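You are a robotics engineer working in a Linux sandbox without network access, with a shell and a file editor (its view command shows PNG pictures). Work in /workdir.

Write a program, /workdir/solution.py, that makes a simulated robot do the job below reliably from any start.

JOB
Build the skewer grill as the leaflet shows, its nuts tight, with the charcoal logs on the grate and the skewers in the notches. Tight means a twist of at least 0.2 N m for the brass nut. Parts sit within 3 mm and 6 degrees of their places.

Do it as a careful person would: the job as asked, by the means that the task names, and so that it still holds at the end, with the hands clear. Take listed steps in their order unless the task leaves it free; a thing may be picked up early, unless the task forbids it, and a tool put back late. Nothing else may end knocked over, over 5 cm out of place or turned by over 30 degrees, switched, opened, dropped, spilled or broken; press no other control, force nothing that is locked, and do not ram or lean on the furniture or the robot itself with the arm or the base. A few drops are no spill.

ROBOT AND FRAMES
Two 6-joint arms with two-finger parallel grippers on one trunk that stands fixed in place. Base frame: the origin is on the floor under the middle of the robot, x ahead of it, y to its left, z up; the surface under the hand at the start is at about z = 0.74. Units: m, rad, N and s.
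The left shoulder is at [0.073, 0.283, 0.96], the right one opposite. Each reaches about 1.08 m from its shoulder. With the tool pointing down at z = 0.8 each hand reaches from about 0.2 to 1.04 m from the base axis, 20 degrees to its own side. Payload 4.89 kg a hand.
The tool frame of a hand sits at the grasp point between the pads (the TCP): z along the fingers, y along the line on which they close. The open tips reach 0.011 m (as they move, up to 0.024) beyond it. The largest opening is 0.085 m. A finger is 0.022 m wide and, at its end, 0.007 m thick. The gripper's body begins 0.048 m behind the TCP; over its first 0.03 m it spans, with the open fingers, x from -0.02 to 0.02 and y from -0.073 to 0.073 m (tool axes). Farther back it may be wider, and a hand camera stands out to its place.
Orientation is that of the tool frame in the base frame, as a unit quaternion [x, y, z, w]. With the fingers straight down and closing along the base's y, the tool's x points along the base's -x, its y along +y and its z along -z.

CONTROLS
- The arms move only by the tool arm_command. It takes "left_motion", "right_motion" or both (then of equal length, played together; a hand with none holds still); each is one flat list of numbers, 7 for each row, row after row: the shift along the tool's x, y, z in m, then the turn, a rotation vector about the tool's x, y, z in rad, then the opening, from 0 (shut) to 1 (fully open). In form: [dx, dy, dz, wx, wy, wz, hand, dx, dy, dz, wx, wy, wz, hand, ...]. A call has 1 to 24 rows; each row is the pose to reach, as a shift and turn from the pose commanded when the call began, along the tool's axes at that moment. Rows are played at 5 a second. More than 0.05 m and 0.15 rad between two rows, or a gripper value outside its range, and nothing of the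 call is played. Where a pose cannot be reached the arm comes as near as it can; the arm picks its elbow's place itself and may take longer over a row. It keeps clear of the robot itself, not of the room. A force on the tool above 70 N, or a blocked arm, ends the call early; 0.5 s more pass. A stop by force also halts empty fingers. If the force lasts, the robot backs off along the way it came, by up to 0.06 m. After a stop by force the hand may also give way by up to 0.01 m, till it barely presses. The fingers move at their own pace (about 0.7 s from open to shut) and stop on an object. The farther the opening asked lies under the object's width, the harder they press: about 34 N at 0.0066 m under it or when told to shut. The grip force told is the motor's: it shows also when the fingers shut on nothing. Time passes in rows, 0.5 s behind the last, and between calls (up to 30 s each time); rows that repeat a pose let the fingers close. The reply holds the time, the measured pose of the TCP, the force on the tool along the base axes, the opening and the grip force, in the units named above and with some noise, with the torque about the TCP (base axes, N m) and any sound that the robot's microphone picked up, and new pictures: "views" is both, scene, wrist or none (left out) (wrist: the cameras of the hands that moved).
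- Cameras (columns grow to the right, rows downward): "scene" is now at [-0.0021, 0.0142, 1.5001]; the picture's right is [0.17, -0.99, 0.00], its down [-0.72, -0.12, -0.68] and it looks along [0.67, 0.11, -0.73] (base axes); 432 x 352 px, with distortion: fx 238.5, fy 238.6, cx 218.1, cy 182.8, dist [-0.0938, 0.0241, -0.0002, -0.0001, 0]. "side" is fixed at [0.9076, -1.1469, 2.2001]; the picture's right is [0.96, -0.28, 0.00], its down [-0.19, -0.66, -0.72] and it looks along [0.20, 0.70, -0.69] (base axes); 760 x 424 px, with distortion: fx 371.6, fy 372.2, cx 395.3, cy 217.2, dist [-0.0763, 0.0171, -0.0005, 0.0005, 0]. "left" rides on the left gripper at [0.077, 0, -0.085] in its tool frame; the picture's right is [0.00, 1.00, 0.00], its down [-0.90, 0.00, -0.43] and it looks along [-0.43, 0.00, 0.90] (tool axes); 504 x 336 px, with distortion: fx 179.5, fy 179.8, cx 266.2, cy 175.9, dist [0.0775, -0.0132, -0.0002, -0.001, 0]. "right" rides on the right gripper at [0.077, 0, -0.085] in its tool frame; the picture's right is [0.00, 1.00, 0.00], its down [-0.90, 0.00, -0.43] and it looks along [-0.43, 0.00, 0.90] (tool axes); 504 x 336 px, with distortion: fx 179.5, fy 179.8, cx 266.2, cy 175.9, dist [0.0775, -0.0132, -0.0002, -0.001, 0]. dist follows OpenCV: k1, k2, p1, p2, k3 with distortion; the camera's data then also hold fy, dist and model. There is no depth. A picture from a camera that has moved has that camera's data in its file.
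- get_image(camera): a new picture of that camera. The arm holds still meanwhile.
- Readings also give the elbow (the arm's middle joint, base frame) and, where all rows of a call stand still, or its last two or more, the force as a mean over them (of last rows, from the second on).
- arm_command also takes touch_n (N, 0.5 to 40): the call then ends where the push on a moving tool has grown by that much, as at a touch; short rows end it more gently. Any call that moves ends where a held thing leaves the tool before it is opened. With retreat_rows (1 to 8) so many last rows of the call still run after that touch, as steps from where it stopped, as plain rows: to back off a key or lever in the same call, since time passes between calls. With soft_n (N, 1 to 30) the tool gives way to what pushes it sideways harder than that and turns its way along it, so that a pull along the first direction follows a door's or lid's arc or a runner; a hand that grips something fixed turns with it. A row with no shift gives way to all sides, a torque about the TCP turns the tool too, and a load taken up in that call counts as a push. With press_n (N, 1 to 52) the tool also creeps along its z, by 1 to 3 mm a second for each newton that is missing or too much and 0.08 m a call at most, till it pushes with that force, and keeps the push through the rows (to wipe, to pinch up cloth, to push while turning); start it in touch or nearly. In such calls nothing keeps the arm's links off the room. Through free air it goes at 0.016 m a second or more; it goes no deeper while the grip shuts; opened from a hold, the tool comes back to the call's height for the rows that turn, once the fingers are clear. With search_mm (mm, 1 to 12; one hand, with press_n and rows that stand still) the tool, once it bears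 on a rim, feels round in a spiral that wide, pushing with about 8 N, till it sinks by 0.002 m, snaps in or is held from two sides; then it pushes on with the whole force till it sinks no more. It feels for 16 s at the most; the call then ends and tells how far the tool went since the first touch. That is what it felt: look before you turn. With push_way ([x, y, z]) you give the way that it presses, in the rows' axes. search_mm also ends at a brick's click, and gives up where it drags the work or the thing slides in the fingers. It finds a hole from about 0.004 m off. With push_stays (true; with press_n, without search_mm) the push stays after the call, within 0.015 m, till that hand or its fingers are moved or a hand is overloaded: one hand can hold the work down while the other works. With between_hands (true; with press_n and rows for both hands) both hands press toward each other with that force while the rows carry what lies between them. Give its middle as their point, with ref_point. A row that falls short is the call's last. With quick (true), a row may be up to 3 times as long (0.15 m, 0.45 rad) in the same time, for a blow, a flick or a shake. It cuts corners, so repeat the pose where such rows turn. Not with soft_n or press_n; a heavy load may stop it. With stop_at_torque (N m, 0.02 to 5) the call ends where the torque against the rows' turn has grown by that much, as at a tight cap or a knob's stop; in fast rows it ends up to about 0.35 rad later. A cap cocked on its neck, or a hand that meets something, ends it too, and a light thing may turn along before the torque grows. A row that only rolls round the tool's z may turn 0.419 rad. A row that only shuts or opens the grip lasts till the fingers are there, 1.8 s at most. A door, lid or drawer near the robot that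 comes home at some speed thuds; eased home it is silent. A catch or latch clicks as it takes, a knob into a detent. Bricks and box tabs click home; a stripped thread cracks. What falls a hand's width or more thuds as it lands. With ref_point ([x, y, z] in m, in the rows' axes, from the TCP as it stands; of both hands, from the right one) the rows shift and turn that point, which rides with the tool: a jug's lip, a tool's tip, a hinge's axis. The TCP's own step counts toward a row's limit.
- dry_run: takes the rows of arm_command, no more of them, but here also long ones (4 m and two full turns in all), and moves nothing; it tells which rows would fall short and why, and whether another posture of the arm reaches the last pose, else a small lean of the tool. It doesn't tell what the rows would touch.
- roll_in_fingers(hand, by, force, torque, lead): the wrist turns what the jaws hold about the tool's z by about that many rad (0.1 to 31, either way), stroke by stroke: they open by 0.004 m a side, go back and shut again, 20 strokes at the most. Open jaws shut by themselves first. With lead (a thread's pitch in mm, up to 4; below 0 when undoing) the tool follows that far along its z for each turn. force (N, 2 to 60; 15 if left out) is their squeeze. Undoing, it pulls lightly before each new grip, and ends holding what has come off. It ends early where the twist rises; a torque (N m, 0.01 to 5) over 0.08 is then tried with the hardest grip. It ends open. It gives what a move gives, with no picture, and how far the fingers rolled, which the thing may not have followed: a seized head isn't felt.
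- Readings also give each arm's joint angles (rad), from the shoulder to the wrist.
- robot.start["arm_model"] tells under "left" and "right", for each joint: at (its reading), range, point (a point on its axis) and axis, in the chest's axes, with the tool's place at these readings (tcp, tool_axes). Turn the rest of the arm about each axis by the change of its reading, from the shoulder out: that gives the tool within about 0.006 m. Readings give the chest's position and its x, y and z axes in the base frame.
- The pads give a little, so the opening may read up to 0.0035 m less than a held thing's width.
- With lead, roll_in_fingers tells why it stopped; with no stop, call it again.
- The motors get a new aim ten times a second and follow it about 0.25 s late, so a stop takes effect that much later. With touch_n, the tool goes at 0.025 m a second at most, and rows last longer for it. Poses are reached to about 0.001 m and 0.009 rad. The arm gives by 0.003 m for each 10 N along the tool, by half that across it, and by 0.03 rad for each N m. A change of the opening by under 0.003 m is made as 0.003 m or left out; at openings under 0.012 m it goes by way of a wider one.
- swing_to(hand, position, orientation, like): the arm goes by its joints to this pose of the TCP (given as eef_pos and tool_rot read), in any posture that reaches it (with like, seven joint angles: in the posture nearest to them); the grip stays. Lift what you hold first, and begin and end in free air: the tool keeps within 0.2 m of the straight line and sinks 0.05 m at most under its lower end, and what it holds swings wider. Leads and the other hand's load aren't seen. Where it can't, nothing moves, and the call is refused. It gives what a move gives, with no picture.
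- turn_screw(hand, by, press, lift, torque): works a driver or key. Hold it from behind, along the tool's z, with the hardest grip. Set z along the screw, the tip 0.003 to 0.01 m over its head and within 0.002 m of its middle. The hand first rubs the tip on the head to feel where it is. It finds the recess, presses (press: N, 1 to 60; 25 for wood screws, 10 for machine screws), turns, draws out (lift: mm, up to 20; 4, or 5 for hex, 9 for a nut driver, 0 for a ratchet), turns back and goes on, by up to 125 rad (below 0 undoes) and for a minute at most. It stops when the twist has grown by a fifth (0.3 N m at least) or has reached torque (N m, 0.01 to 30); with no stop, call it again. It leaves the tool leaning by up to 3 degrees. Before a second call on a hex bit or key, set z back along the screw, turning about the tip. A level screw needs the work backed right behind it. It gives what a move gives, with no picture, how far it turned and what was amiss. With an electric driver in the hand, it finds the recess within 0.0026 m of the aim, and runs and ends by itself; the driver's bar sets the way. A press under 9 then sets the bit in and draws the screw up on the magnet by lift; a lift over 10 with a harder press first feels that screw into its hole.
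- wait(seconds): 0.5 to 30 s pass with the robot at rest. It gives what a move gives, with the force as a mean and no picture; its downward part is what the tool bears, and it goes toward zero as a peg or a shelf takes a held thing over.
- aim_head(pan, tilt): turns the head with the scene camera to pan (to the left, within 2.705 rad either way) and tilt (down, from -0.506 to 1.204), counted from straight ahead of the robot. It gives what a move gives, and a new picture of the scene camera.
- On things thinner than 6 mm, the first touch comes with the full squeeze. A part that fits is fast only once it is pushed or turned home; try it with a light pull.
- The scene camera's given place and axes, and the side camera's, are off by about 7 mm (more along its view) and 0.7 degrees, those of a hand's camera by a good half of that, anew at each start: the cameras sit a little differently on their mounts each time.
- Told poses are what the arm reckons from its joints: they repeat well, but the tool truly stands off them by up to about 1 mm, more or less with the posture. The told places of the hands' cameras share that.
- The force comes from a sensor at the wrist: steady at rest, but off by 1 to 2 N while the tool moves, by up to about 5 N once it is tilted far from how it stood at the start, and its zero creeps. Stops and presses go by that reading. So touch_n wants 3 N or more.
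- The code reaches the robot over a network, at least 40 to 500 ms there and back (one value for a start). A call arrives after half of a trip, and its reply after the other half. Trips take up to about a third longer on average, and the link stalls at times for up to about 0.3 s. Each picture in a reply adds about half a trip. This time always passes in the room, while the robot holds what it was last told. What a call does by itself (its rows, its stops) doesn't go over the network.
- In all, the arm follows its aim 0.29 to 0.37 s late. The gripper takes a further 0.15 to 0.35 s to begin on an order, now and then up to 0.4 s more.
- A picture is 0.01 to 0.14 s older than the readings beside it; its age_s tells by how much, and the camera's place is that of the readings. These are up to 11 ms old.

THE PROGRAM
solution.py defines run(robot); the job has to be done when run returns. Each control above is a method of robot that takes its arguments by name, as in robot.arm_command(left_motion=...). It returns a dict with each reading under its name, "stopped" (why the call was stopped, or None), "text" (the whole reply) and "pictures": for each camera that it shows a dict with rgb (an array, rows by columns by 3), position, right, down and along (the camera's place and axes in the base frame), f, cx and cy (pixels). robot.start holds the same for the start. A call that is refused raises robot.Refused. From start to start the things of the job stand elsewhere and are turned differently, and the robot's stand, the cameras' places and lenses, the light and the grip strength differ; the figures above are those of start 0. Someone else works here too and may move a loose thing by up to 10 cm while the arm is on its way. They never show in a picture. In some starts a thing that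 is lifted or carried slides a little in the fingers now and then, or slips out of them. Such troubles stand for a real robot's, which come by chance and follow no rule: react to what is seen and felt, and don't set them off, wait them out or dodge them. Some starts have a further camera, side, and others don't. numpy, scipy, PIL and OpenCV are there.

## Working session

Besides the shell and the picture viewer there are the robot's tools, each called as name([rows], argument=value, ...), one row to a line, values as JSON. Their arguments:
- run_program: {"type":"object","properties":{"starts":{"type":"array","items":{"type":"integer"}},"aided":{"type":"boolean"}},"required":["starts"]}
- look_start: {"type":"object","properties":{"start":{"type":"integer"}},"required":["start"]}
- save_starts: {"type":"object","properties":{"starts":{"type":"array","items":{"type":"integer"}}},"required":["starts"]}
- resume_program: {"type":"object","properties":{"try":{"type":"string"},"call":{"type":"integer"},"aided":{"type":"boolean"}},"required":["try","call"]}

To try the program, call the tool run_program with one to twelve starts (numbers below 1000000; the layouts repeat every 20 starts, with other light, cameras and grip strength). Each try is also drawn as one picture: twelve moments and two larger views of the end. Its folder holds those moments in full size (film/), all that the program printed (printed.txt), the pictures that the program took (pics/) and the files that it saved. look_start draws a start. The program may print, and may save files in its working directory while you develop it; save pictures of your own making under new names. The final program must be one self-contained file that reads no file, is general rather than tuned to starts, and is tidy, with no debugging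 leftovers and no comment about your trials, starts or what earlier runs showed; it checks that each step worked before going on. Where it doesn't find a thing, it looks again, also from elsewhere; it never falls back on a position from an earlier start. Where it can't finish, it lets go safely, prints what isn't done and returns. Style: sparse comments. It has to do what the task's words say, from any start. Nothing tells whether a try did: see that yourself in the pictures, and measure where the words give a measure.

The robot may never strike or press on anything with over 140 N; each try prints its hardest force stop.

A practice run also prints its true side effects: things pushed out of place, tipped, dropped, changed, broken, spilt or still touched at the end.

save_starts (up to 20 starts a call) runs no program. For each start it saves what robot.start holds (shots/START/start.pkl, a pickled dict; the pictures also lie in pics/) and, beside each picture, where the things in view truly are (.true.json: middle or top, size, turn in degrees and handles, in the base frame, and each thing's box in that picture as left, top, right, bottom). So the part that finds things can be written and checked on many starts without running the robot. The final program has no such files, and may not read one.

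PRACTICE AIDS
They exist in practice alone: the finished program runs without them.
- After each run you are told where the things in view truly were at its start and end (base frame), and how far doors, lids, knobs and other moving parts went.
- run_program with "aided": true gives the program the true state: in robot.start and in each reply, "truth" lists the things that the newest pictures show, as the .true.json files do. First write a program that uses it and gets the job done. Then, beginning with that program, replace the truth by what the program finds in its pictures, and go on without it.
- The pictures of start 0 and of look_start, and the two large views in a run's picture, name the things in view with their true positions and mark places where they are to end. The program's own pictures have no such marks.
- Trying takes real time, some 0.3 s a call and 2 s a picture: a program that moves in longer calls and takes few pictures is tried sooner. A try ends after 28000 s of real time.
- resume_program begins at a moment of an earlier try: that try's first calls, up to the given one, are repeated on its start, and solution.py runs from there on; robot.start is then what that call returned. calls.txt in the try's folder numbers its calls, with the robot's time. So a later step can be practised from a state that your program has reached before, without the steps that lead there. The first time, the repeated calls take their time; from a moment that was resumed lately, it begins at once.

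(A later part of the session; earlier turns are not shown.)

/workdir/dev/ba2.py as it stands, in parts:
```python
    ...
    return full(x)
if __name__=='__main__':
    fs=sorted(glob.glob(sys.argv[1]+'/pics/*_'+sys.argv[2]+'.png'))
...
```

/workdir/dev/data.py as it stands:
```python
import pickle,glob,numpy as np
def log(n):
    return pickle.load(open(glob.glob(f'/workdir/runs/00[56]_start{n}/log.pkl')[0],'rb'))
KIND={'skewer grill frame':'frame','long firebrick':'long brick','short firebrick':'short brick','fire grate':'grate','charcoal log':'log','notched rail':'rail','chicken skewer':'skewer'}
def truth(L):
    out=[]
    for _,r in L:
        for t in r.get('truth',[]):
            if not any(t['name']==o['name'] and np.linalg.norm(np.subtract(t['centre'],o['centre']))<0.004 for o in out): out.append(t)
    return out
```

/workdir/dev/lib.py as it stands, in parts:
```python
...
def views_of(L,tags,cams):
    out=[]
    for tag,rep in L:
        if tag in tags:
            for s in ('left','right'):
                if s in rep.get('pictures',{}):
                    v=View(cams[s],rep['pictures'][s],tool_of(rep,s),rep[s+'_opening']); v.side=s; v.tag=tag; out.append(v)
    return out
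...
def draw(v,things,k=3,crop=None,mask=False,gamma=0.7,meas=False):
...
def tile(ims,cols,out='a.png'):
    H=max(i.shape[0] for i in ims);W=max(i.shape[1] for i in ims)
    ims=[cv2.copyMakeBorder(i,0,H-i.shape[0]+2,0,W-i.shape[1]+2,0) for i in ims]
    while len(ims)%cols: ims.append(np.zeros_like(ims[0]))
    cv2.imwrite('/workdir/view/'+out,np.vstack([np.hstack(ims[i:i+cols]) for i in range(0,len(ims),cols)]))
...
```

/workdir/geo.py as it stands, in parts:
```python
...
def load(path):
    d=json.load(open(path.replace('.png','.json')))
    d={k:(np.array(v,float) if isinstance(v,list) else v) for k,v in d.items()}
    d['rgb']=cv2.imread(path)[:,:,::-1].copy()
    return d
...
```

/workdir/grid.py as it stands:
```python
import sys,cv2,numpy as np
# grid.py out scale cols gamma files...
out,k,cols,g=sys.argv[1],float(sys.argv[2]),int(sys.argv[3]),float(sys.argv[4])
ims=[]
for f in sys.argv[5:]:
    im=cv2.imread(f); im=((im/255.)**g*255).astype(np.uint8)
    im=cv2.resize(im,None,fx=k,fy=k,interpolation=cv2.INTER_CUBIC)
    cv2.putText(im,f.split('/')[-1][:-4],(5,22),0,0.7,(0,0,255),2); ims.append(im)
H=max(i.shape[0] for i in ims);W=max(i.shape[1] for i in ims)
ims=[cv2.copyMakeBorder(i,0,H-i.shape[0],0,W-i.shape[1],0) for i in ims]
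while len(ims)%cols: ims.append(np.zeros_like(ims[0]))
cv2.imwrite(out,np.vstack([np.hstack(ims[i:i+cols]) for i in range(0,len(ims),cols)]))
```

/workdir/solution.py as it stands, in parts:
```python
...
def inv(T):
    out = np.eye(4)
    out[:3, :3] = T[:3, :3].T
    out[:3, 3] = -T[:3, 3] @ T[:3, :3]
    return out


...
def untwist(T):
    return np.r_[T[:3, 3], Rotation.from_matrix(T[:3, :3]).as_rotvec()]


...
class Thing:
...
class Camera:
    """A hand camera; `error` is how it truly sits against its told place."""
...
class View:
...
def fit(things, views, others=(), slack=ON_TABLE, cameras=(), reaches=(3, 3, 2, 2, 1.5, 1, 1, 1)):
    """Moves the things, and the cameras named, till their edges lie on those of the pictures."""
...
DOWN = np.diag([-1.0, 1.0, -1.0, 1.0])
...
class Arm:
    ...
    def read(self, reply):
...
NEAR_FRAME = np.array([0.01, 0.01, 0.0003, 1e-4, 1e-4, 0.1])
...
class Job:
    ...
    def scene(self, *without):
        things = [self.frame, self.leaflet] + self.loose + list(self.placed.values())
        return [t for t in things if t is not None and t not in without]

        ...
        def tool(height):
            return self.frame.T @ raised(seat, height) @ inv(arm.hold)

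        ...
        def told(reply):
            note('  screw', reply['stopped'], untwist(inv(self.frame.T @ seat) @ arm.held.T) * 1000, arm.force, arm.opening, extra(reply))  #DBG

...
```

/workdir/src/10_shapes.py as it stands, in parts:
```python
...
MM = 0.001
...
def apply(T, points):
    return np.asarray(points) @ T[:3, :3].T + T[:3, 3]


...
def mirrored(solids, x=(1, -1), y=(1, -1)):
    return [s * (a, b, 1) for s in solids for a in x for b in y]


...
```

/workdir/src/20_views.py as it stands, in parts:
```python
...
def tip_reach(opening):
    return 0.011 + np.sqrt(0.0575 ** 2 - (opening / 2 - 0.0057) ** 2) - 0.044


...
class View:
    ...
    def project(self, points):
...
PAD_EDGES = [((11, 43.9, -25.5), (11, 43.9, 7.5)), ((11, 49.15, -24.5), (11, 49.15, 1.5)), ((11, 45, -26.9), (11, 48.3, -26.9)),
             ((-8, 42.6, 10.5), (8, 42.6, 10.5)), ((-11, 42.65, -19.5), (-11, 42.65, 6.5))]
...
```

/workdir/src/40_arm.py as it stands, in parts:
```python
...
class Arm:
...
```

```bash
cd /workdir; grep -v -e '  part' -e '  down' -e '  frame' runs/008_start2/notes.txt | cut -c1-330 | head -50
```

```text
15 camera left [-1.0 2.4 -4.7 -6.8 5.0 12.2]
23 camera right [-3.1 -1.2 1.7 -2.9 7.3 -7.5]
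23 choose rail [536.5 -65.3] (0, 58.0) 0.1 right (-46, 0.0343)
29   shut 0.004 [-0.3 0.0 -0.1]
30   held [0.3 -1.3 -0.1 0.0 -0.8 15.0] 0.885 F [0.2 -0.5 -3.3] open 0.004
31   held [0.1 -0.7 0.0 0.0 0.1 -3.5] 0.927 F [-0.2 0.6 -2.3] open 0.004
32   held [-0.2 -0.1 0.0 -0.0 -0.1 -4.3] 0.879 F [0.3 1.2 -2.4] open 0.004
33   off [-0.2 0.3 20.3 -2.8 -3.7 -5.4]
34   in row 6 (right hand): TOUCH [0.6 0.2 0.8 4.2 -5.1 -1.2] [-0.3 -0.4 -1.7]
37   sits [0.7 -0.3 2.3 2.2 1.9 -1.2] 0.817
37 choose rail [471.1 -95.2] (0, -58.0) 0.1 right (-46, 0.0343)
39 TROUBLE moved
44 refound [(array([ 0.52, -0.01,  0.74]), np.float64(0.7227394400840274))]
44 choose rail [518.6 -11.9] (0, -58.0) 0.2 right (-46, 0.0343)
49   shut 0.004 [-0.1 -0.8 1.4]
50   held [0.3 -1.4 -0.1 0.0 -1.1 14.9] 0.903 F [0.6 0.5 -2.7] open 0.004
51   held [-1.4 -0.4 0.2 0.0 1.9 -4.8] 0.897 F [0.9 0.2 -3.0] open 0.004
52   held [0.3 -0.1 0.2 0.0 2.7 -1.7] 0.944 F [-0.7 -0.1 -2.3] open 0.004
53   off [0.0 0.8 20.1 4.2 -0.7 -4.1]
54   in row 6 (right hand): TOUCH [0.2 -0.1 2.3 -1.5 -9.2 -2.7] [-1.5 -0.9 -1.6]
57   sits [1.2 -0.3 0.3 11.8 -0.6 4.4] 0.956
57 choose nut [572.2 115.6] (-135.2, -58.0) 0.2 right (0, 0.045)
62   shut 0.0244 [0.6 -0.1 0.8]
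63   held [0.5 -0.4 0.0 0.0 -0.1 0.0] 0.385 F [0.1 0.3 0.2] open 0.0244
64   held [-0.3 -0.4 0.0 0.0 -0.1 0.0] 0.615 F [-0.5 -0.5 0.5] open 0.0244
65   held [0.1 -0.1 0.0 0.0 -0.0 0.0] 0.615 F [-0.1 -0.1 0.5] open 0.0244
66   off [-0.4 0.2 15.0 3.9 6.1 4.8]
67   screw row 6 (right hand): TOUCH [0.0 0.1 6.7 2.0 6.6 4.8] [1.0 -0.5 1.3] 0.0244 row 6 (right hand): TOUCH
69   screw None [-0.5 1.9 3.4 20.0 -8.6 -2956.4] [0.2 0.5 0.3] 0.0372 fingers rolled: 18.675 / strokes: 7
71   screw None [-1.7 1.5 1.9 -6.6 -4.6 -2943.9] [0.3 -0.5 0.8] 0.0364 fingers rolled: 15.708 / strokes: 6
73   screw the twist at the wrist rose to the torque asked for [-1.5 0.1 2.0 -9.7 0.4 -605.6] [-0.2 -0.5 0.0] 0.0364 fingers rolled: 3.473 / strokes: 4 / stopped: the twist at the wrist rose to the torque asked for
76   sits [0.1 -0.0 -0.9 -0.2 -0.2 -0.0] 1
76 choose nut [586.6 318.0] (135.2, -58.0) 0.6 left (0, 0.045)
82   shut 0.0248 [0.3 -0.1 0.0]
83   held [-0.5 -0.2 0.0 0.0 -0.2 -0.0] 0.5 F [-0.1 0.4 -0.9] open 0.0248
84   held [0.0 -0.3 0.0 0.0 -0.0 0.0] 0.538 F [0.4 0.4 -0.8] open 0.0248
85   held [0.2 -0.1 -0.0 0.0 -0.1 0.0] 0.769 F [0.7 0.0 -0.5] open 0.0248
86   off [-0.1 -0.3 14.7 0.4 6.0 2.2]
87   screw row 6 (left hand): TOUCH [-0.1 0.4 6.3 2.3 6.6 2.2] [1.0 0.7 0.1] 0.0248 row 6 (left hand): TOUCH
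89   screw None [-1.2 1.4 4.4 0.7 2.2 -2439.5] [0.6 -0.6 -0.1] 0.0376 fingers rolled: 18.151 / strokes: 7
91   screw None [-1.3 1.3 2.2 -4.6 11.4 -2423.3] [0.7 0.0 -0.2] 0.0376 fingers rolled: 15.708 / strokes: 6
93   screw the twist at the wrist rose to the torque asked for [-0.9 0.3 1.4 -2.8 -4.6 341.6] [0.6 -0.7 -0.6] 0.0372 fingers rolled: 3.997 / strokes: 4 / stopped: the twist at the wrist rose to the torque asked for
96   sits [-0.1 0.1 0.2 0.2 -0.7 -0.0] 1
96 choose nut [599.0 -74.7] (-135.2, 58.0) 1.1 left (0, 0.055)
99 TROUBLE moved
103 refound [(array([ 0.6 , -0.08,  0.74]), np.float64(0.6111111111111112))]
103 choose nut [599.0 -75.2] (-135.2, 58.0) 1.1 left (0, 0.055)
106 TROUBLE moved
110 refound [(array([ 0.6 , -0.08,  0.74]), np.float64(0.625))]
110 choose nut [598.4 -75.7] (-135.2, 58.0) 1.3 left (0, 0.055)
```

```bash
cd /workdir; sed -n '/choose skewer/,$p' runs/008_start2/notes.txt | grep -v -e '  frame' -e '  off' | cut -c1-150; echo; grep -v -e '  part' -e '  down' -e '  frame' -e '  held' runs/008_start0/notes.txt | cut -c1-190 | sed -n '3,45p'
```

```text
117 choose skewer [636.8 -549.0] (23, 0) 0.7 right (0, 0.041999999999999996)
119   part [-1.1 0.1 -0.0 0.0 -0.0 5.6] 0.775
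120   part [-0.1 0.5 -0.0 0.0 -0.0 -1.6] 0.839
122   down None [0.7 -0.1 -0.0 -0.7 6.3 0.7]
123   shut 0.02 [0.1 -0.4 0.5]
124   held [-0.3 0.3 0.1 -0.0 0.1 0.9] 0.647 F [0.3 -0.4 0.2] open 0.02
125   held [0.9 -0.2 -0.1 -0.0 -0.7 -1.4] 0.732 F [0.1 -0.1 0.5] open 0.02
126   held [-0.5 -0.0 -0.2 -0.0 -0.7 -0.0] 0.768 F [0.2 0.7 0.1] open 0.02
128   in None [0.2 -0.1 -1.3 5.3 -1.2 -1.1] [0.0 0.3 5.1]
131   sits [0.4 0.4 -3.6 0.1 1.7 -3.3] 0.737
131 choose skewer [677.7 -454.9] (-23, 0) 0.5 right (0, 0.041999999999999996)
132   part [-0.6 -0.5 -0.0 -0.0 -0.0 -7.1] 0.718
133   part [0.4 0.4 -0.0 0.0 0.0 10.3] 0.827
135   down None [-0.1 0.7 -0.0 2.3 1.6 -2.0]
136   shut 0.018 [0.0 0.2 2.0]
137   held [-0.1 0.1 -0.0 -0.0 -0.3 -4.8] 0.552 F [0.1 0.6 0.2] open 0.018
138   held [0.3 -0.3 -0.1 -0.0 -0.6 4.4] 0.748 F [-0.4 0.1 1.0] open 0.018
139   held [-0.1 0.2 -0.2 -0.0 -0.3 1.3] 0.675 F [-0.7 0.0 0.2] open 0.018
141   in None [0.6 -0.0 -1.3 -3.6 -0.8 4.8] [-0.8 -1.0 5.1]
144   sits [-0.6 1.9 -0.5 0.1 4.8 -0.6] 0.818
144 choose skewer [698.3 -408.6] (-69, 0) 0.0 right (0, 0.052)
145   part [-0.9 -0.1 -0.0 -0.0 0.0 -1.8] 0.778
146   part [0.1 0.2 -0.0 0.0 0.0 4.7] 0.833
148   down None [-0.5 0.7 -0.2 2.4 1.5 2.8]
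149   shut 0.0204 [-0.3 -0.1 1.3]
150   held [0.3 0.7 0.0 0.0 -0.2 -10.4] 0.753 F [0.3 0.2 -0.1] open 0.0204
151   held [0.5 -0.7 -0.2 -0.0 -0.8 1.9] 0.708 F [-0.8 0.1 0.3] open 0.0204
152   held [0.1 -0.3 -0.3 -0.0 -1.0 -0.2] 0.78 F [-0.4 0.4 0.4] open 0.0204
154   in None [0.1 0.7 -1.4 2.0 -3.5 4.4] [-0.2 -0.1 4.8]
157   sits [-0.2 -0.0 -2.0 -0.1 -0.1 5.0] 0.738
157 choose skewer [656.4 -501.5] (69, 0) 0.1 right (0, 0.052)
158   part [-1.2 -0.3 -0.0 -0.0 0.0 0.3] 0.632
159   part [0.5 0.4 -0.0 -0.0 0.0 -0.4] 0.847
161   down None [0.1 -0.5 0.2 3.9 -0.9 0.7]
162   shut 0.018 [-0.2 0.3 0.7]
163   held [1.0 0.2 0.0 -0.0 0.2 -7.5] 0.656 F [0.2 -0.2 0.2] open 0.018
164   held [0.5 -0.1 -0.1 0.0 -0.5 8.3] 0.576 F [0.4 -0.1 0.5] open 0.018
165   held [-0.2 -0.0 -0.2 -0.0 -0.6 -0.3] 0.545 F [-0.9 0.1 0.7] open 0.018
167   in row 5 (right hand): TOUCH [0.2 0.2 -1.1 3.9 -2.0 6.0] [-0.4 0.7 1.9]
170   sits [-0.3 -0.4 -3.6 -0.4 1.9 2.3] 0.828

23 choose rail [514.1 92.6] (0, 58.0) 0.4 right (-46, 0.0343)
29   shut 0.004 [0.0 -0.1 0.4]
33   off [-0.6 -0.7 19.8 1.5 2.9 -4.0]
34   in row 6 (right hand): TOUCH [0.4 -0.0 1.1 -8.4 -9.8 1.6] [0.9 -0.1 -1.9]
37   sits [0.8 -0.5 -0.1 -8.9 -0.1 -1.1] 0.916
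37 choose rail [563.0 85.6] (0, -58.0) 1.1 left (-46, 0.0343)
43   shut 0.004 [-0.7 0.1 -0.1]
47   off [-0.2 -0.1 19.5 -1.5 -2.3 -0.0]
48   in row 4 (left hand): TOUCH [0.0 -0.2 17.3 -0.1 -0.9 -0.0] [-0.5 -0.6 -1.1]
51   sits [-4.2 0.9 9.6 -7.1 12.7 6.4] 0.826
51 choose nut [594.2 320.6] (135.2, 58.0) 0.0 left (0, 0.055)
56   shut 0.0248 [-0.7 -1.0 0.3]
60   off [0.1 -0.5 15.2 2.0 -2.4 -0.2]
61   screw row 6 (left hand): TOUCH [1.0 0.3 6.3 8.0 -2.4 -0.2] [0.8 0.6 -2.1] 0.0248 row 6 (left hand): TOUCH
63   screw None [-0.7 0.3 2.9 -3.6 15.5 -2779.7] [0.0 -0.3 0.2] 0.0376 fingers rolled: 18.5 / strokes: 7
65   screw None [-0.8 0.1 2.1 4.9 7.1 -2784.0] [0.3 0.0 0.1] 0.0372 fingers rolled: 15.708 / strokes: 6
67   screw the twist at the wrist rose to the torque asked for [-0.6 0.1 2.0 8.1 15.6 -721.6] [0.1 -0.2 -0.2] 0.0372 fingers rolled: 4.852 / strokes: 4 / stopped: the twist at the wrist rose
70   sits [-0.1 0.3 1.1 -0.6 -1.1 -0.0] 0.917
70 choose nut [668.9 51.8] (-135.2, 58.0) 0.4 right (0, 0.055)
76   shut 0.0244 [0.0 -0.6 -0.2]
80   off [0.1 -0.6 15.2 0.0 -0.3 -5.0]
81   screw row 6 (right hand): TOUCH [0.4 0.2 6.4 0.0 -0.3 -5.0] [0.7 -0.5 0.7] 0.0244 row 6 (right hand): TOUCH
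83   screw None [-1.0 -1.3 4.3 -7.7 0.1 -2788.7] [0.0 -0.6 -0.7] 0.0372 fingers rolled: 18.5 / strokes: 7
85   screw None [-0.4 -0.9 2.6 15.6 -0.2 -2781.6] [-0.2 -0.3 -0.8] 0.0372 fingers rolled: 15.708 / strokes: 6
87   screw the twist at the wrist rose to the torque asked for [-1.6 0.1 2.3 11.0 -1.7 513.0] [0.1 0.2 -0.5] 0.0364 fingers rolled: 3.962 / strokes: 4 / stopped: the twist at the wrist rose 
90   sits [0.4 -0.1 0.2 -0.4 -0.0 -0.0] 0.909
90 choose nut [672.6 235.5] (135.2, -58.0) 0.7 left (0, 0.055)
96   shut 0.0244 [-0.8 0.0 0.7]
100   off [-0.1 -0.4 17.6 -3.5 4.7 5.5]
101   screw row 4 (left hand): TOUCH [-0.0 -0.4 17.6 -3.5 4.7 3.5] [-0.4 0.0 1.5] 0.0244 row 4 (left hand): TOUCH
103   screw None [0.2 0.9 16.8 -11.1 14.9 -2794.3] [-0.5 -0.9 0.0] 0.0372 fingers rolled: 18.5 / strokes: 7
105   screw None [1.2 -0.7 16.4 8.8 12.1 -2792.4] [-0.4 -0.5 0.0] 0.0372 fingers rolled: 15.708 / strokes: 6
107   screw None [1.3 -0.7 15.3 6.0 -4.9 -2794.4] [-0.3 -0.4 0.1] 0.0372 fingers rolled: 15.708 / strokes: 6
109   screw None [-0.3 -0.4 16.8 -5.3 -16.3 -2794.4] [-0.6 -0.8 0.2] 0.0364 fingers rolled: 15.708 / strokes: 6
112   sits [0.9 -0.8 0.2 -0.0 0.1 -0.0] 0.355
112 choose nut [657.9 -69.2] (-135.2, -58.0) 101.4 right (0, 0.055)
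119   shut 0.0248 [-0.1 -0.4 -0.5]
123   off [0.3 0.0 17.5 -0.0 -0.1 3.1]
124   screw row 3 (right hand): TOUCH [0.3 0.0 17.4 -0.5 -2.0 3.1] [0.5 -0.8 0.9] 0.0244 row 3 (right hand): TOUCH
126   screw None [-2.1 -1.8 17.6 -4.3 -17.0 -2959.9] [-0.1 0.0 0.5] 0.0372 fingers rolled: 18.675 / strokes: 7
128   screw None [-1.4 -0.7 16.9 2.3 -3.5 -2968.9] [-0.2 -0.5 -0.2] 0.0372 fingers rolled: 15.708 / strokes: 6
130   screw None [-0.3 -0.3 17.6 -22.1 9.2 -2970.6] [-0.1 -0.2 -0.1] 0.0372 fingers rolled: 15.708 / strokes: 6
132   screw None [-1.3 1.4 18.3 -24.2 12.8 -2966.2] [-0.9 -0.1 -0.4] 0.0372 fingers rolled: 15.708 / strokes: 6
```

```bash
cd /workdir; sed -n '/choose skewer/,$p' runs/008_start0/notes.txt | grep -e shut -e '  in' -e choose| cut -c1-150; python3 - <<'EOF'
import pickle,glob
for n in (0,2):
    s,C=pickle.load(open(f'runs/008_start{n}/log.pkl','rb'))
    print([(i+1,c[2]['right_opening'],c[2]['right_grip_force'],c[2]['right_force'][2]) for i,c in enumerate(C) if i>len(C)-62 and c[2]['right_opening']<0.025])
    print({l for c in C for l in c[2]['text'].split('\n') if 'heard' in l}, [i+1 for i,c in enumerate(C) if 'heard' in c[2]['text']])
EOF
f=($(ls runs/008_start2/pics/*_right.png | tail -21)); python3 grid.py view/g.png 1 4 0.8 ${f[@]:5:16}
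```

```text
135 choose skewer [727.1 -294.6] (-69, 0) 1.3 right (0, 0.041999999999999996)
140   shut 0.0196 [-0.1 -1.1 2.6]
145   in row 4 (right hand): TOUCH [0.2 -0.1 10.5 -2.0 -2.5 0.2] [-1.0 0.4 -1.3]
148 choose skewer [721.7 -395.9] (-23, 0) 101.6 right (0, 0.041999999999999996)
153   shut 0.0208 [-0.6 -0.4 0.2]
158   in row 5 (right hand): TOUCH [0.9 0.3 6.7 -5.8 -9.9 -3.0] [-0.4 -0.6 -0.3]
161 choose skewer [723.9 -345.2] (23, 0) 101.8 right (0, 0.052)
166   shut 0.02 [-0.8 0.0 0.5]
171   in row 5 (right hand): TOUCH [0.3 1.2 5.1 3.8 -2.3 -4.9] [-0.9 -0.3 -0.9]
174 choose skewer [729.8 -243.4] (69, 0) 102.5 right (0, 0.052)
179   shut 0.0208 [-0.5 -0.5 1.2]
184   in None [-9.8 -35.9 32.9 9.8 -10.2 3.4] [-0.6 -0.2 -0.3]
[(140, 0.0196, 34.2, 2.6), (141, 0.0192, 33.9, -0.8), (142, 0.0192, 33.6, -0.8), (143, 0.0192, 33.6, 0.1), (144, 0.0192, 33.8, -0.7), (145, 0.0192, 33.7, -1.3), (146, 0.0192, 32.9, -0.7), (153, 0.0208, 33.7, 0.2), (154, 0.0208, 33.3, -1.0), (155, 0.0208, 33.5, -0.5), (156, 0.0208, 33.9, -0.3), (157, 0.0208, 34.1, -0.5), (158, 0.0208, 33.6, -0.3), (159, 0.0208, 33.5, -1.0), (166, 0.02, 33.8, 0.5), (167, 0.02, 33.8, -0.9), (168, 0.02, 34.4, -0.1), (169, 0.02, 33.8, -0.1), (170, 0.02, 34.0, -0.2), (171, 0.02, 34.1, -0.9), (172, 0.02, 33.8, -1.0), (179, 0.0208, 33.6, 1.2), (180, 0.0208, 33.4, -0.5), (181, 0.0208, 33.4, 0.0), (182, 0.0208, 33.9, -0.1), (183, 0.0208, 34.0, 0.0), (184, 0.0208, 33.3, -0.3), (185, 0.0208, 34.0, -0.1)]
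{'heard: thud'} [143]
[(123, 0.02, 39.9, 0.5), (124, 0.02, 40.1, 0.2), (125, 0.02, 40.3, 0.5), (126, 0.02, 39.6, 0.1), (127, 0.02, 40.0, 0.1), (128, 0.02, 39.8, 5.1), (129, 0.02, 39.7, 5.2), (136, 0.018, 39.6, 2.0), (137, 0.018, 39.1, 0.2), (138, 0.018, 40.0, 1.0), (139, 0.018, 39.9, 0.2), (140, 0.018, 40.1, 1.0), (141, 0.018, 39.3, 5.1), (142, 0.018, 40.2, 4.7), (149, 0.0204, 39.8, 1.3), (150, 0.0204, 39.7, -0.1), (151, 0.0204, 39.7, 0.3), (152, 0.0204, 40.2, 0.4), (153, 0.0204, 39.4, 1.2), (154, 0.0204, 40.0, 4.8), (155, 0.0204, 40.1, 4.7), (162, 0.018, 39.3, 0.7), (163, 0.018, 40.5, 0.2), (164, 0.018, 39.9, 0.5), (165, 0.018, 39.8, 0.7), (166, 0.018, 40.1, 1.0), (167, 0.018, 39.6, 1.9), (168, 0.018, 39.6, 1.4)]
set() []
```

View /workdir/view/g.png

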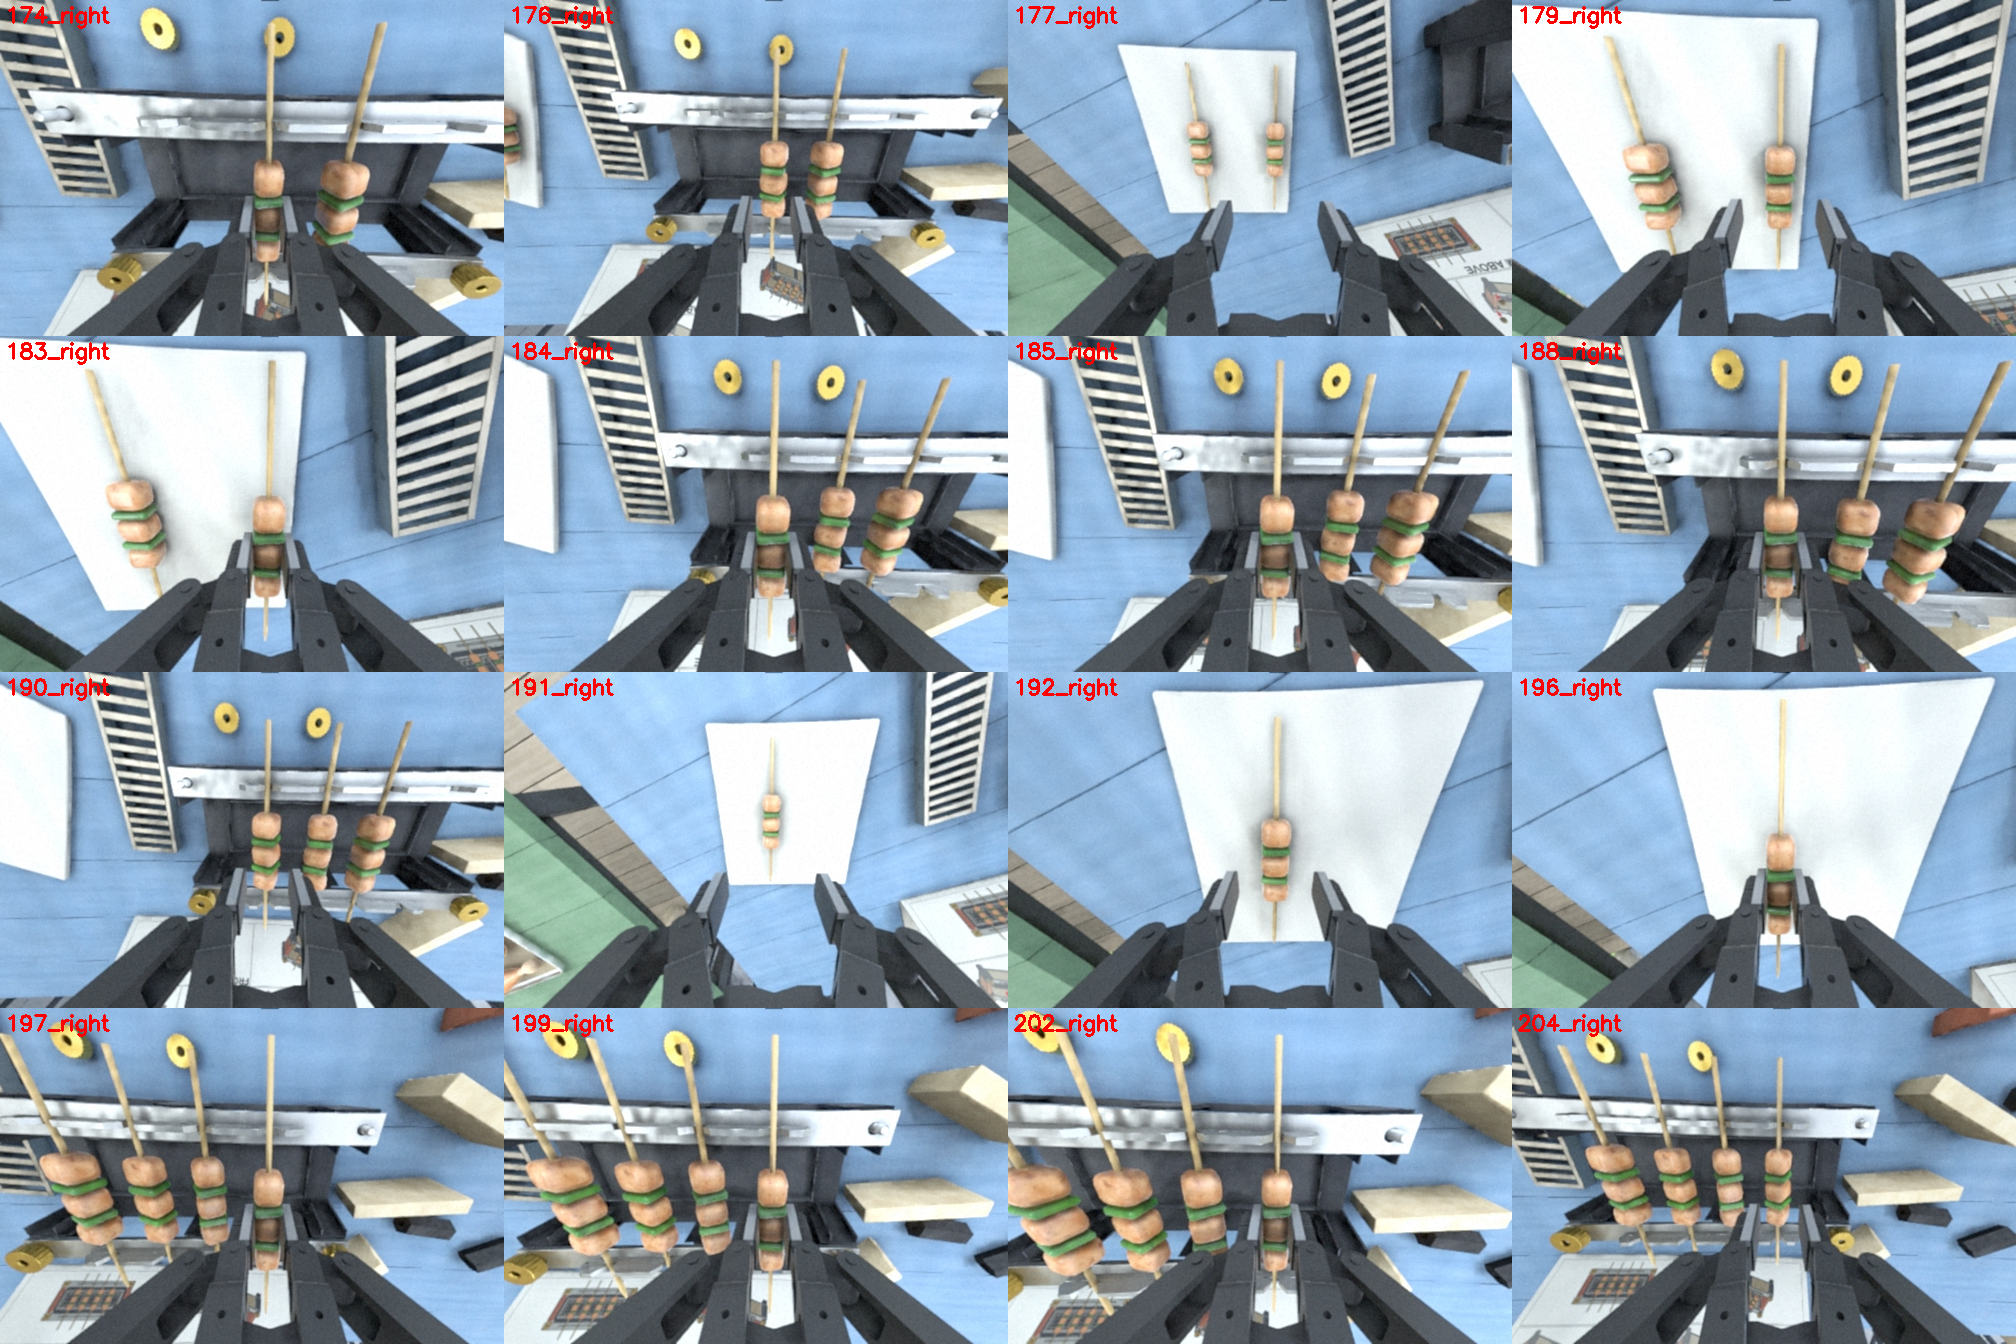

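```bash
cd /workdir
cat > dev/replay.py <<'EOF'
"""replay(run, stop) -> module globals and the Job as it stood when call `stop` (1-based) had just returned + processed up to the next call."""
import pickle,glob,json,cv2,sys,os,numpy as np
class Done(BaseException): pass
def load(run):
    start,calls=pickle.load(open(f'/workdir/runs/{run}/log.pkl','rb'))
    files={c:sorted(glob.glob(f'/workdir/runs/{run}/pics/*_{c}.png')) for c in('left','right')}
    for r in [start]+[c[2] for c in calls]:
        if isinstance(r,dict):
            for c,p in (r.get('pictures') or {}).items(): p['file']=files[c].pop(0) if files[c] else None
    return start,calls
def filled(r):
    r=dict(r); r['pictures']={c:dict(p,rgb=cv2.imread(p['file'])[:,:,::-1].copy()) for c,p in (r.get('pictures') or {}).items()}
    return r
class Fake:
    class Refused(Exception): pass
    def __init__(s,run,stop):
        start,s.calls=load(run); s.start=filled(start); s.i=0; s.stop=stop
    def __getattr__(s,name):
        def call(**kw):
            if s.i>=min(s.stop,len(s.calls)): raise Done
            n,k,r=s.calls[s.i]; s.i+=1
            assert n==name,(s.i,n,name)
            if isinstance(r,str): raise s.Refused(r)
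            return filled(r)
        return call
def replay(run,stop=10**6,src=None,hook=None):
    G={'REPLAY':1,'__name__':'sol'}; exec(open(src or f'/workdir/runs/{run}/solution.py').read(),G)
    jobs=[]; init=G['Job'].__init__
    def i2(s,*a): jobs.append(s); init(s,*a)
    G['Job'].__init__=i2
    if hook: hook(G)
    d=os.getcwd(); os.chdir('/tmp')
    try: G['run'](Fake(run,stop))
    except Done: pass
    os.chdir(d)
    return G,jobs[0]
EOF
cat > dev/t12.py <<'EOF'
from lib import *
import replay,pickle,copy
S=[]
def hook(G):
    J=G['Job']; f=J.sight_held
    def g(s,arm):
        f(s,arm); v=arm.view
        S.append((len(G['CALLS']),dict(position=v.told[:3,3],right=v.told[:3,0],down=v.told[:3,1],along=v.told[:3,2],f=v.focal[0],fy=v.focal[1],cx=v.centre[0],cy=v.centre[1],dist=v.dist,rgb=v.rgb),v.camera.error,v.tool,v.opening,(arm.held.kind,arm.held.T),[(t.kind,t.T) for t in s.scene()]))
    J.sight_held=g
for run,stop in(('008_start0',92),('008_start2',90),('008_start5',170)):
    S.clear(); replay.replay(run,stop,hook=hook); pickle.dump(S,open(f'held_{run}.pkl','wb'))
EOF
cd dev; export OMP_NUM_THREADS=1 OPENBLAS_NUM_THREADS=1; time python3 t12.py; cat >> lib.py <<'EOF'
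def unpack(s):
    c=Camera(); c.error=s[2]; return View(c,s[1],s[3],s[4]),Thing(*s[5]),[Thing(*t) for t in s[6]]
EOF
cat > t13.py <<'EOF'
from lib import *
import pickle
ims=[]
for run,idx in(('008_start0',(2,5)),('008_start2',(1,2))):
    S=pickle.load(open(f'held_{run}.pkl','rb'))
    for i in idx:
        v,h,W=unpack(S[i]); fit([W[0]],[v],W+[h],NEAR_FRAME); print(S[i][0],untwist(inv(v.tool@DOWN)@h.T)*1000)
        ims.append(draw(v,[h,W[0]],5,crop=(200,0,330,230),gamma=1))
tile(ims,4)
EOF
python3 t13.py
```

```text
32 [ 45.24   0.51 -31.37  -7.05   5.72  -0.61]
46 [ 45.67  -0.16 -31.92  -1.43   6.21  -1.12]
31 [ 46.4   -1.98 -30.27   1.42  -2.15   5.86]
32 [ 46.23  -2.1  -30.26   1.43  -2.28   1.51]
real	1m44.017s
user	1m43.625s
sys	0m0.852s
```

View /workdir/view/a.png

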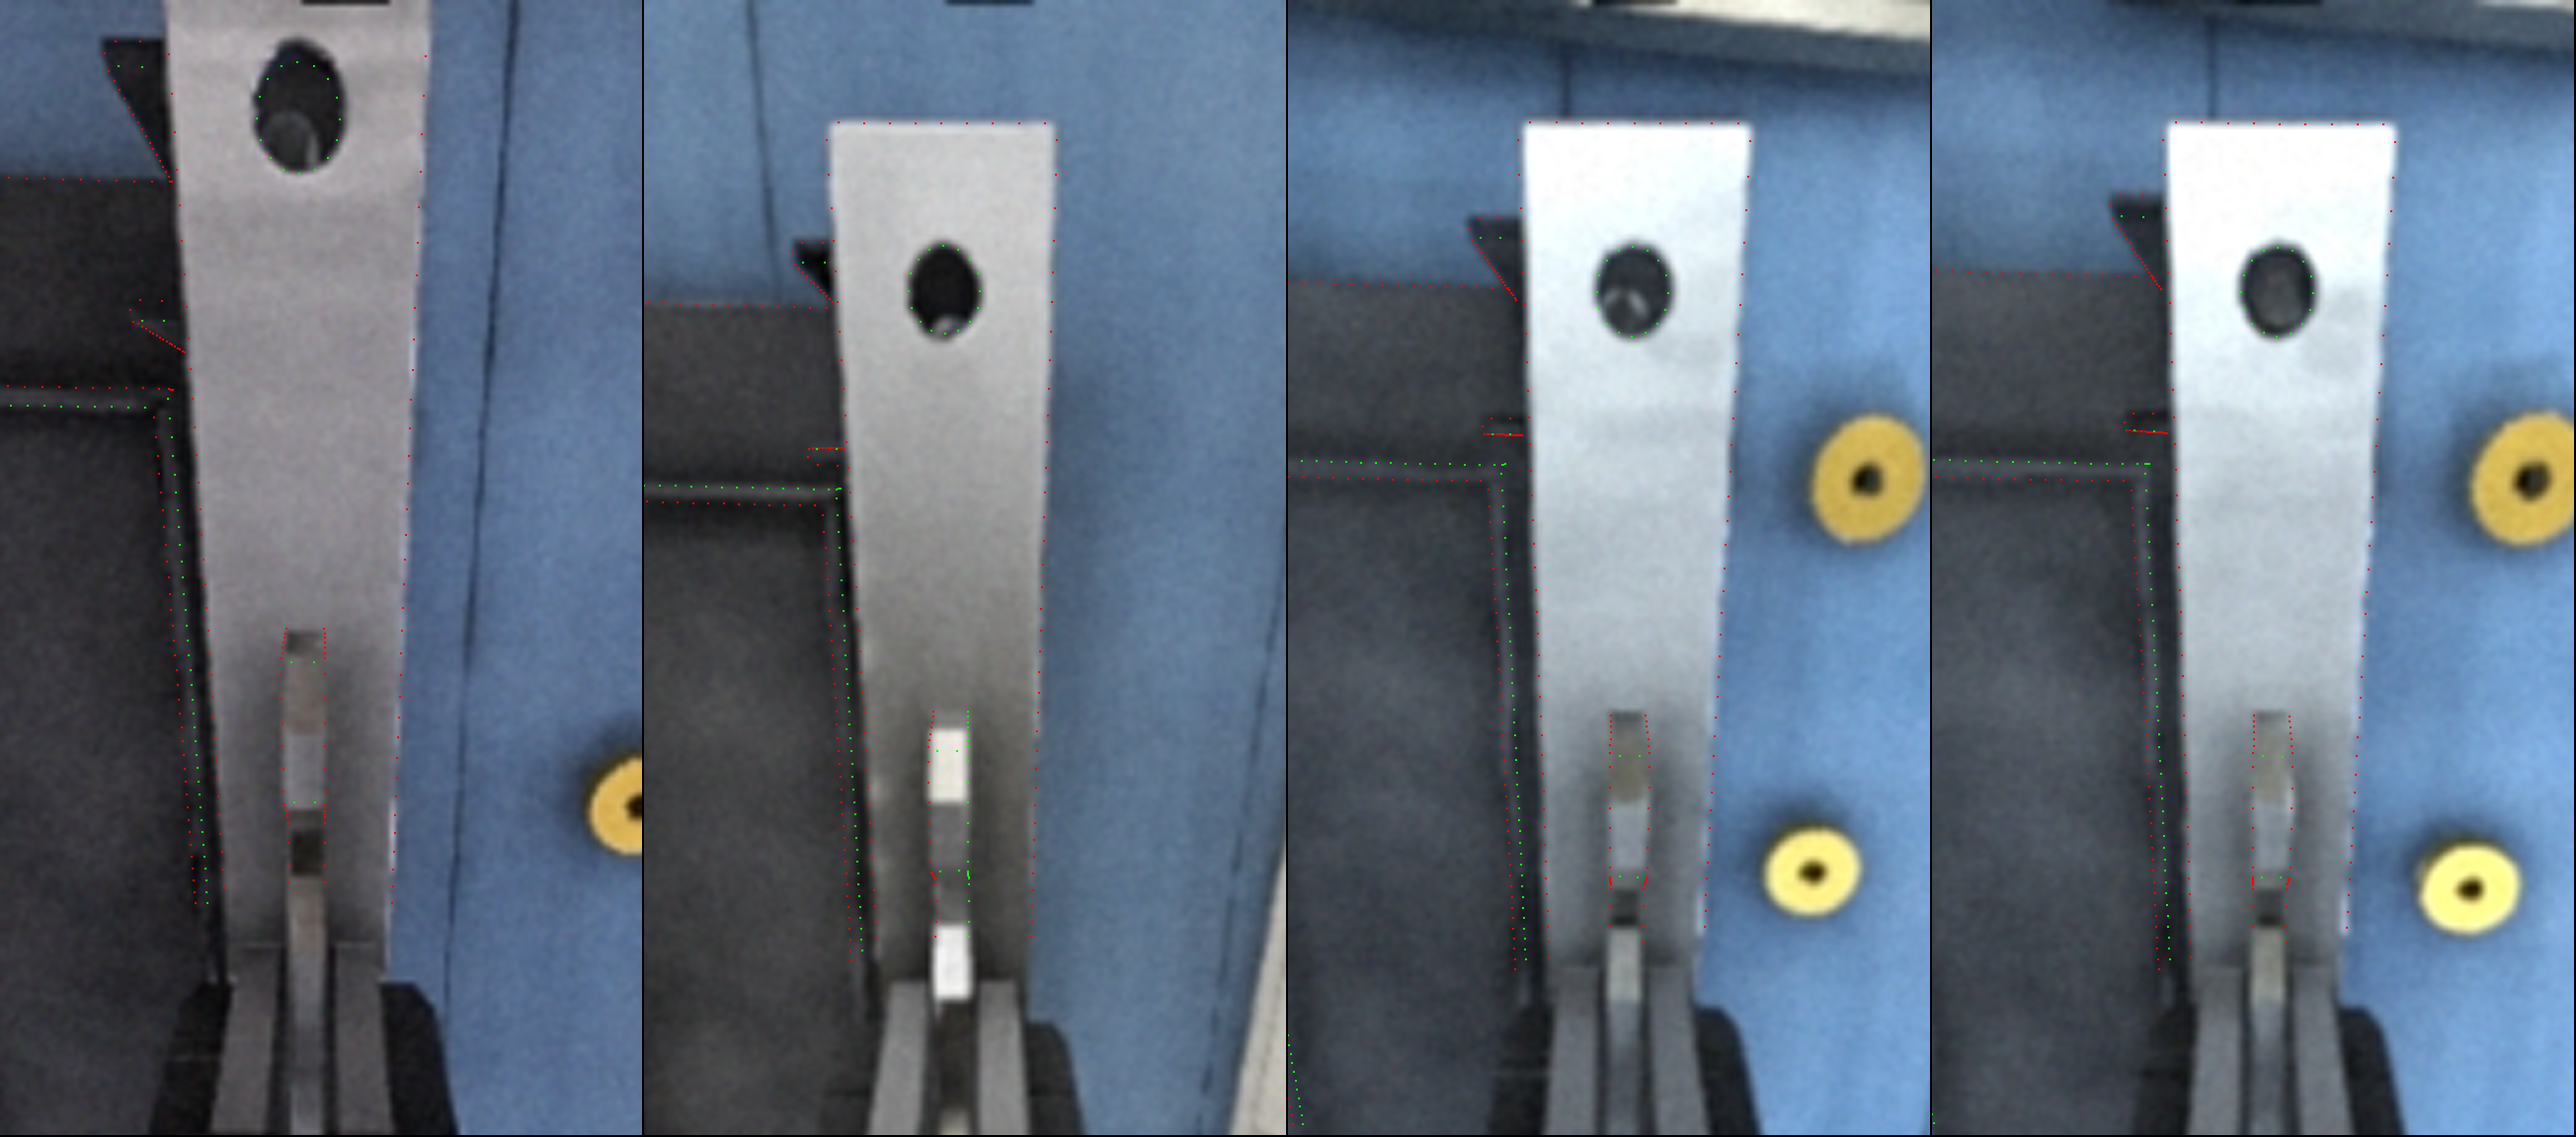

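```bash
cd /workdir/dev; cat > t14.py <<'EOF'
from lib import *
import pickle,replay
S=pickle.load(open('held_008_start2.pkl','rb'))
start,calls=replay.load('008_start2')
ims=[]
class R: start=replay.filled(start)
arm=Arm(R,'right'); arm.camera.error=S[0][2]; print(arm.mount)
for i in (21,26,30,61,63):
    r=calls[i-1][2]
    if 'right' not in (r.get('pictures') or {}): r=calls[i][2]
    if 'right' not in (r.get('pictures') or {}): continue
    arm.read(replay.filled(r)); v=arm.view
    im=cv2.resize(((v.rgb[:,:,::-1]/255)**.6*255).astype(np.uint8),None,fx=4,fy=4,interpolation=cv2.INTER_CUBIC)
    E=np.array(PAD_EDGES)*MM+(0,v.opening/2-0.0426,tip_reach(v.opening)-0.011)
    ends=apply(v.tool,np.vstack(mirrored([E],x=(1,)))); P=np.linspace(ends[:,0],ends[:,1],8).reshape(-1,3)
    for p in v.project(P): cv2.circle(im,tuple(((p+.5)*4-.5).round().astype(int)),1,(0,0,255),-1)
    ims.append(im[720:1120,520:1620]); print(i,v.opening,untwist(inv(v.tool)@v.told)*1000)
tile(ims,2)
EOF
python3 t14.py
```

```text
[[ 0.   -0.9  -0.43  0.08]
 [ 1.    0.   -0.    0.  ]
 [ 0.   -0.43  0.9  -0.09]
 [ 0.    0.    0.    1.  ]]
21 0.0853 [  75.53    1.04  -85.66 -348.05 -351.17 1541.04]
26 0.034 [  75.87   -0.97  -85.43 -348.05 -351.17 1541.04]
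30 0.004 [  75.83   -1.    -85.49 -348.05 -351.17 1541.04]
63 0.0244 [  75.24   -0.48  -85.81 -348.05 -351.17 1541.04]
```

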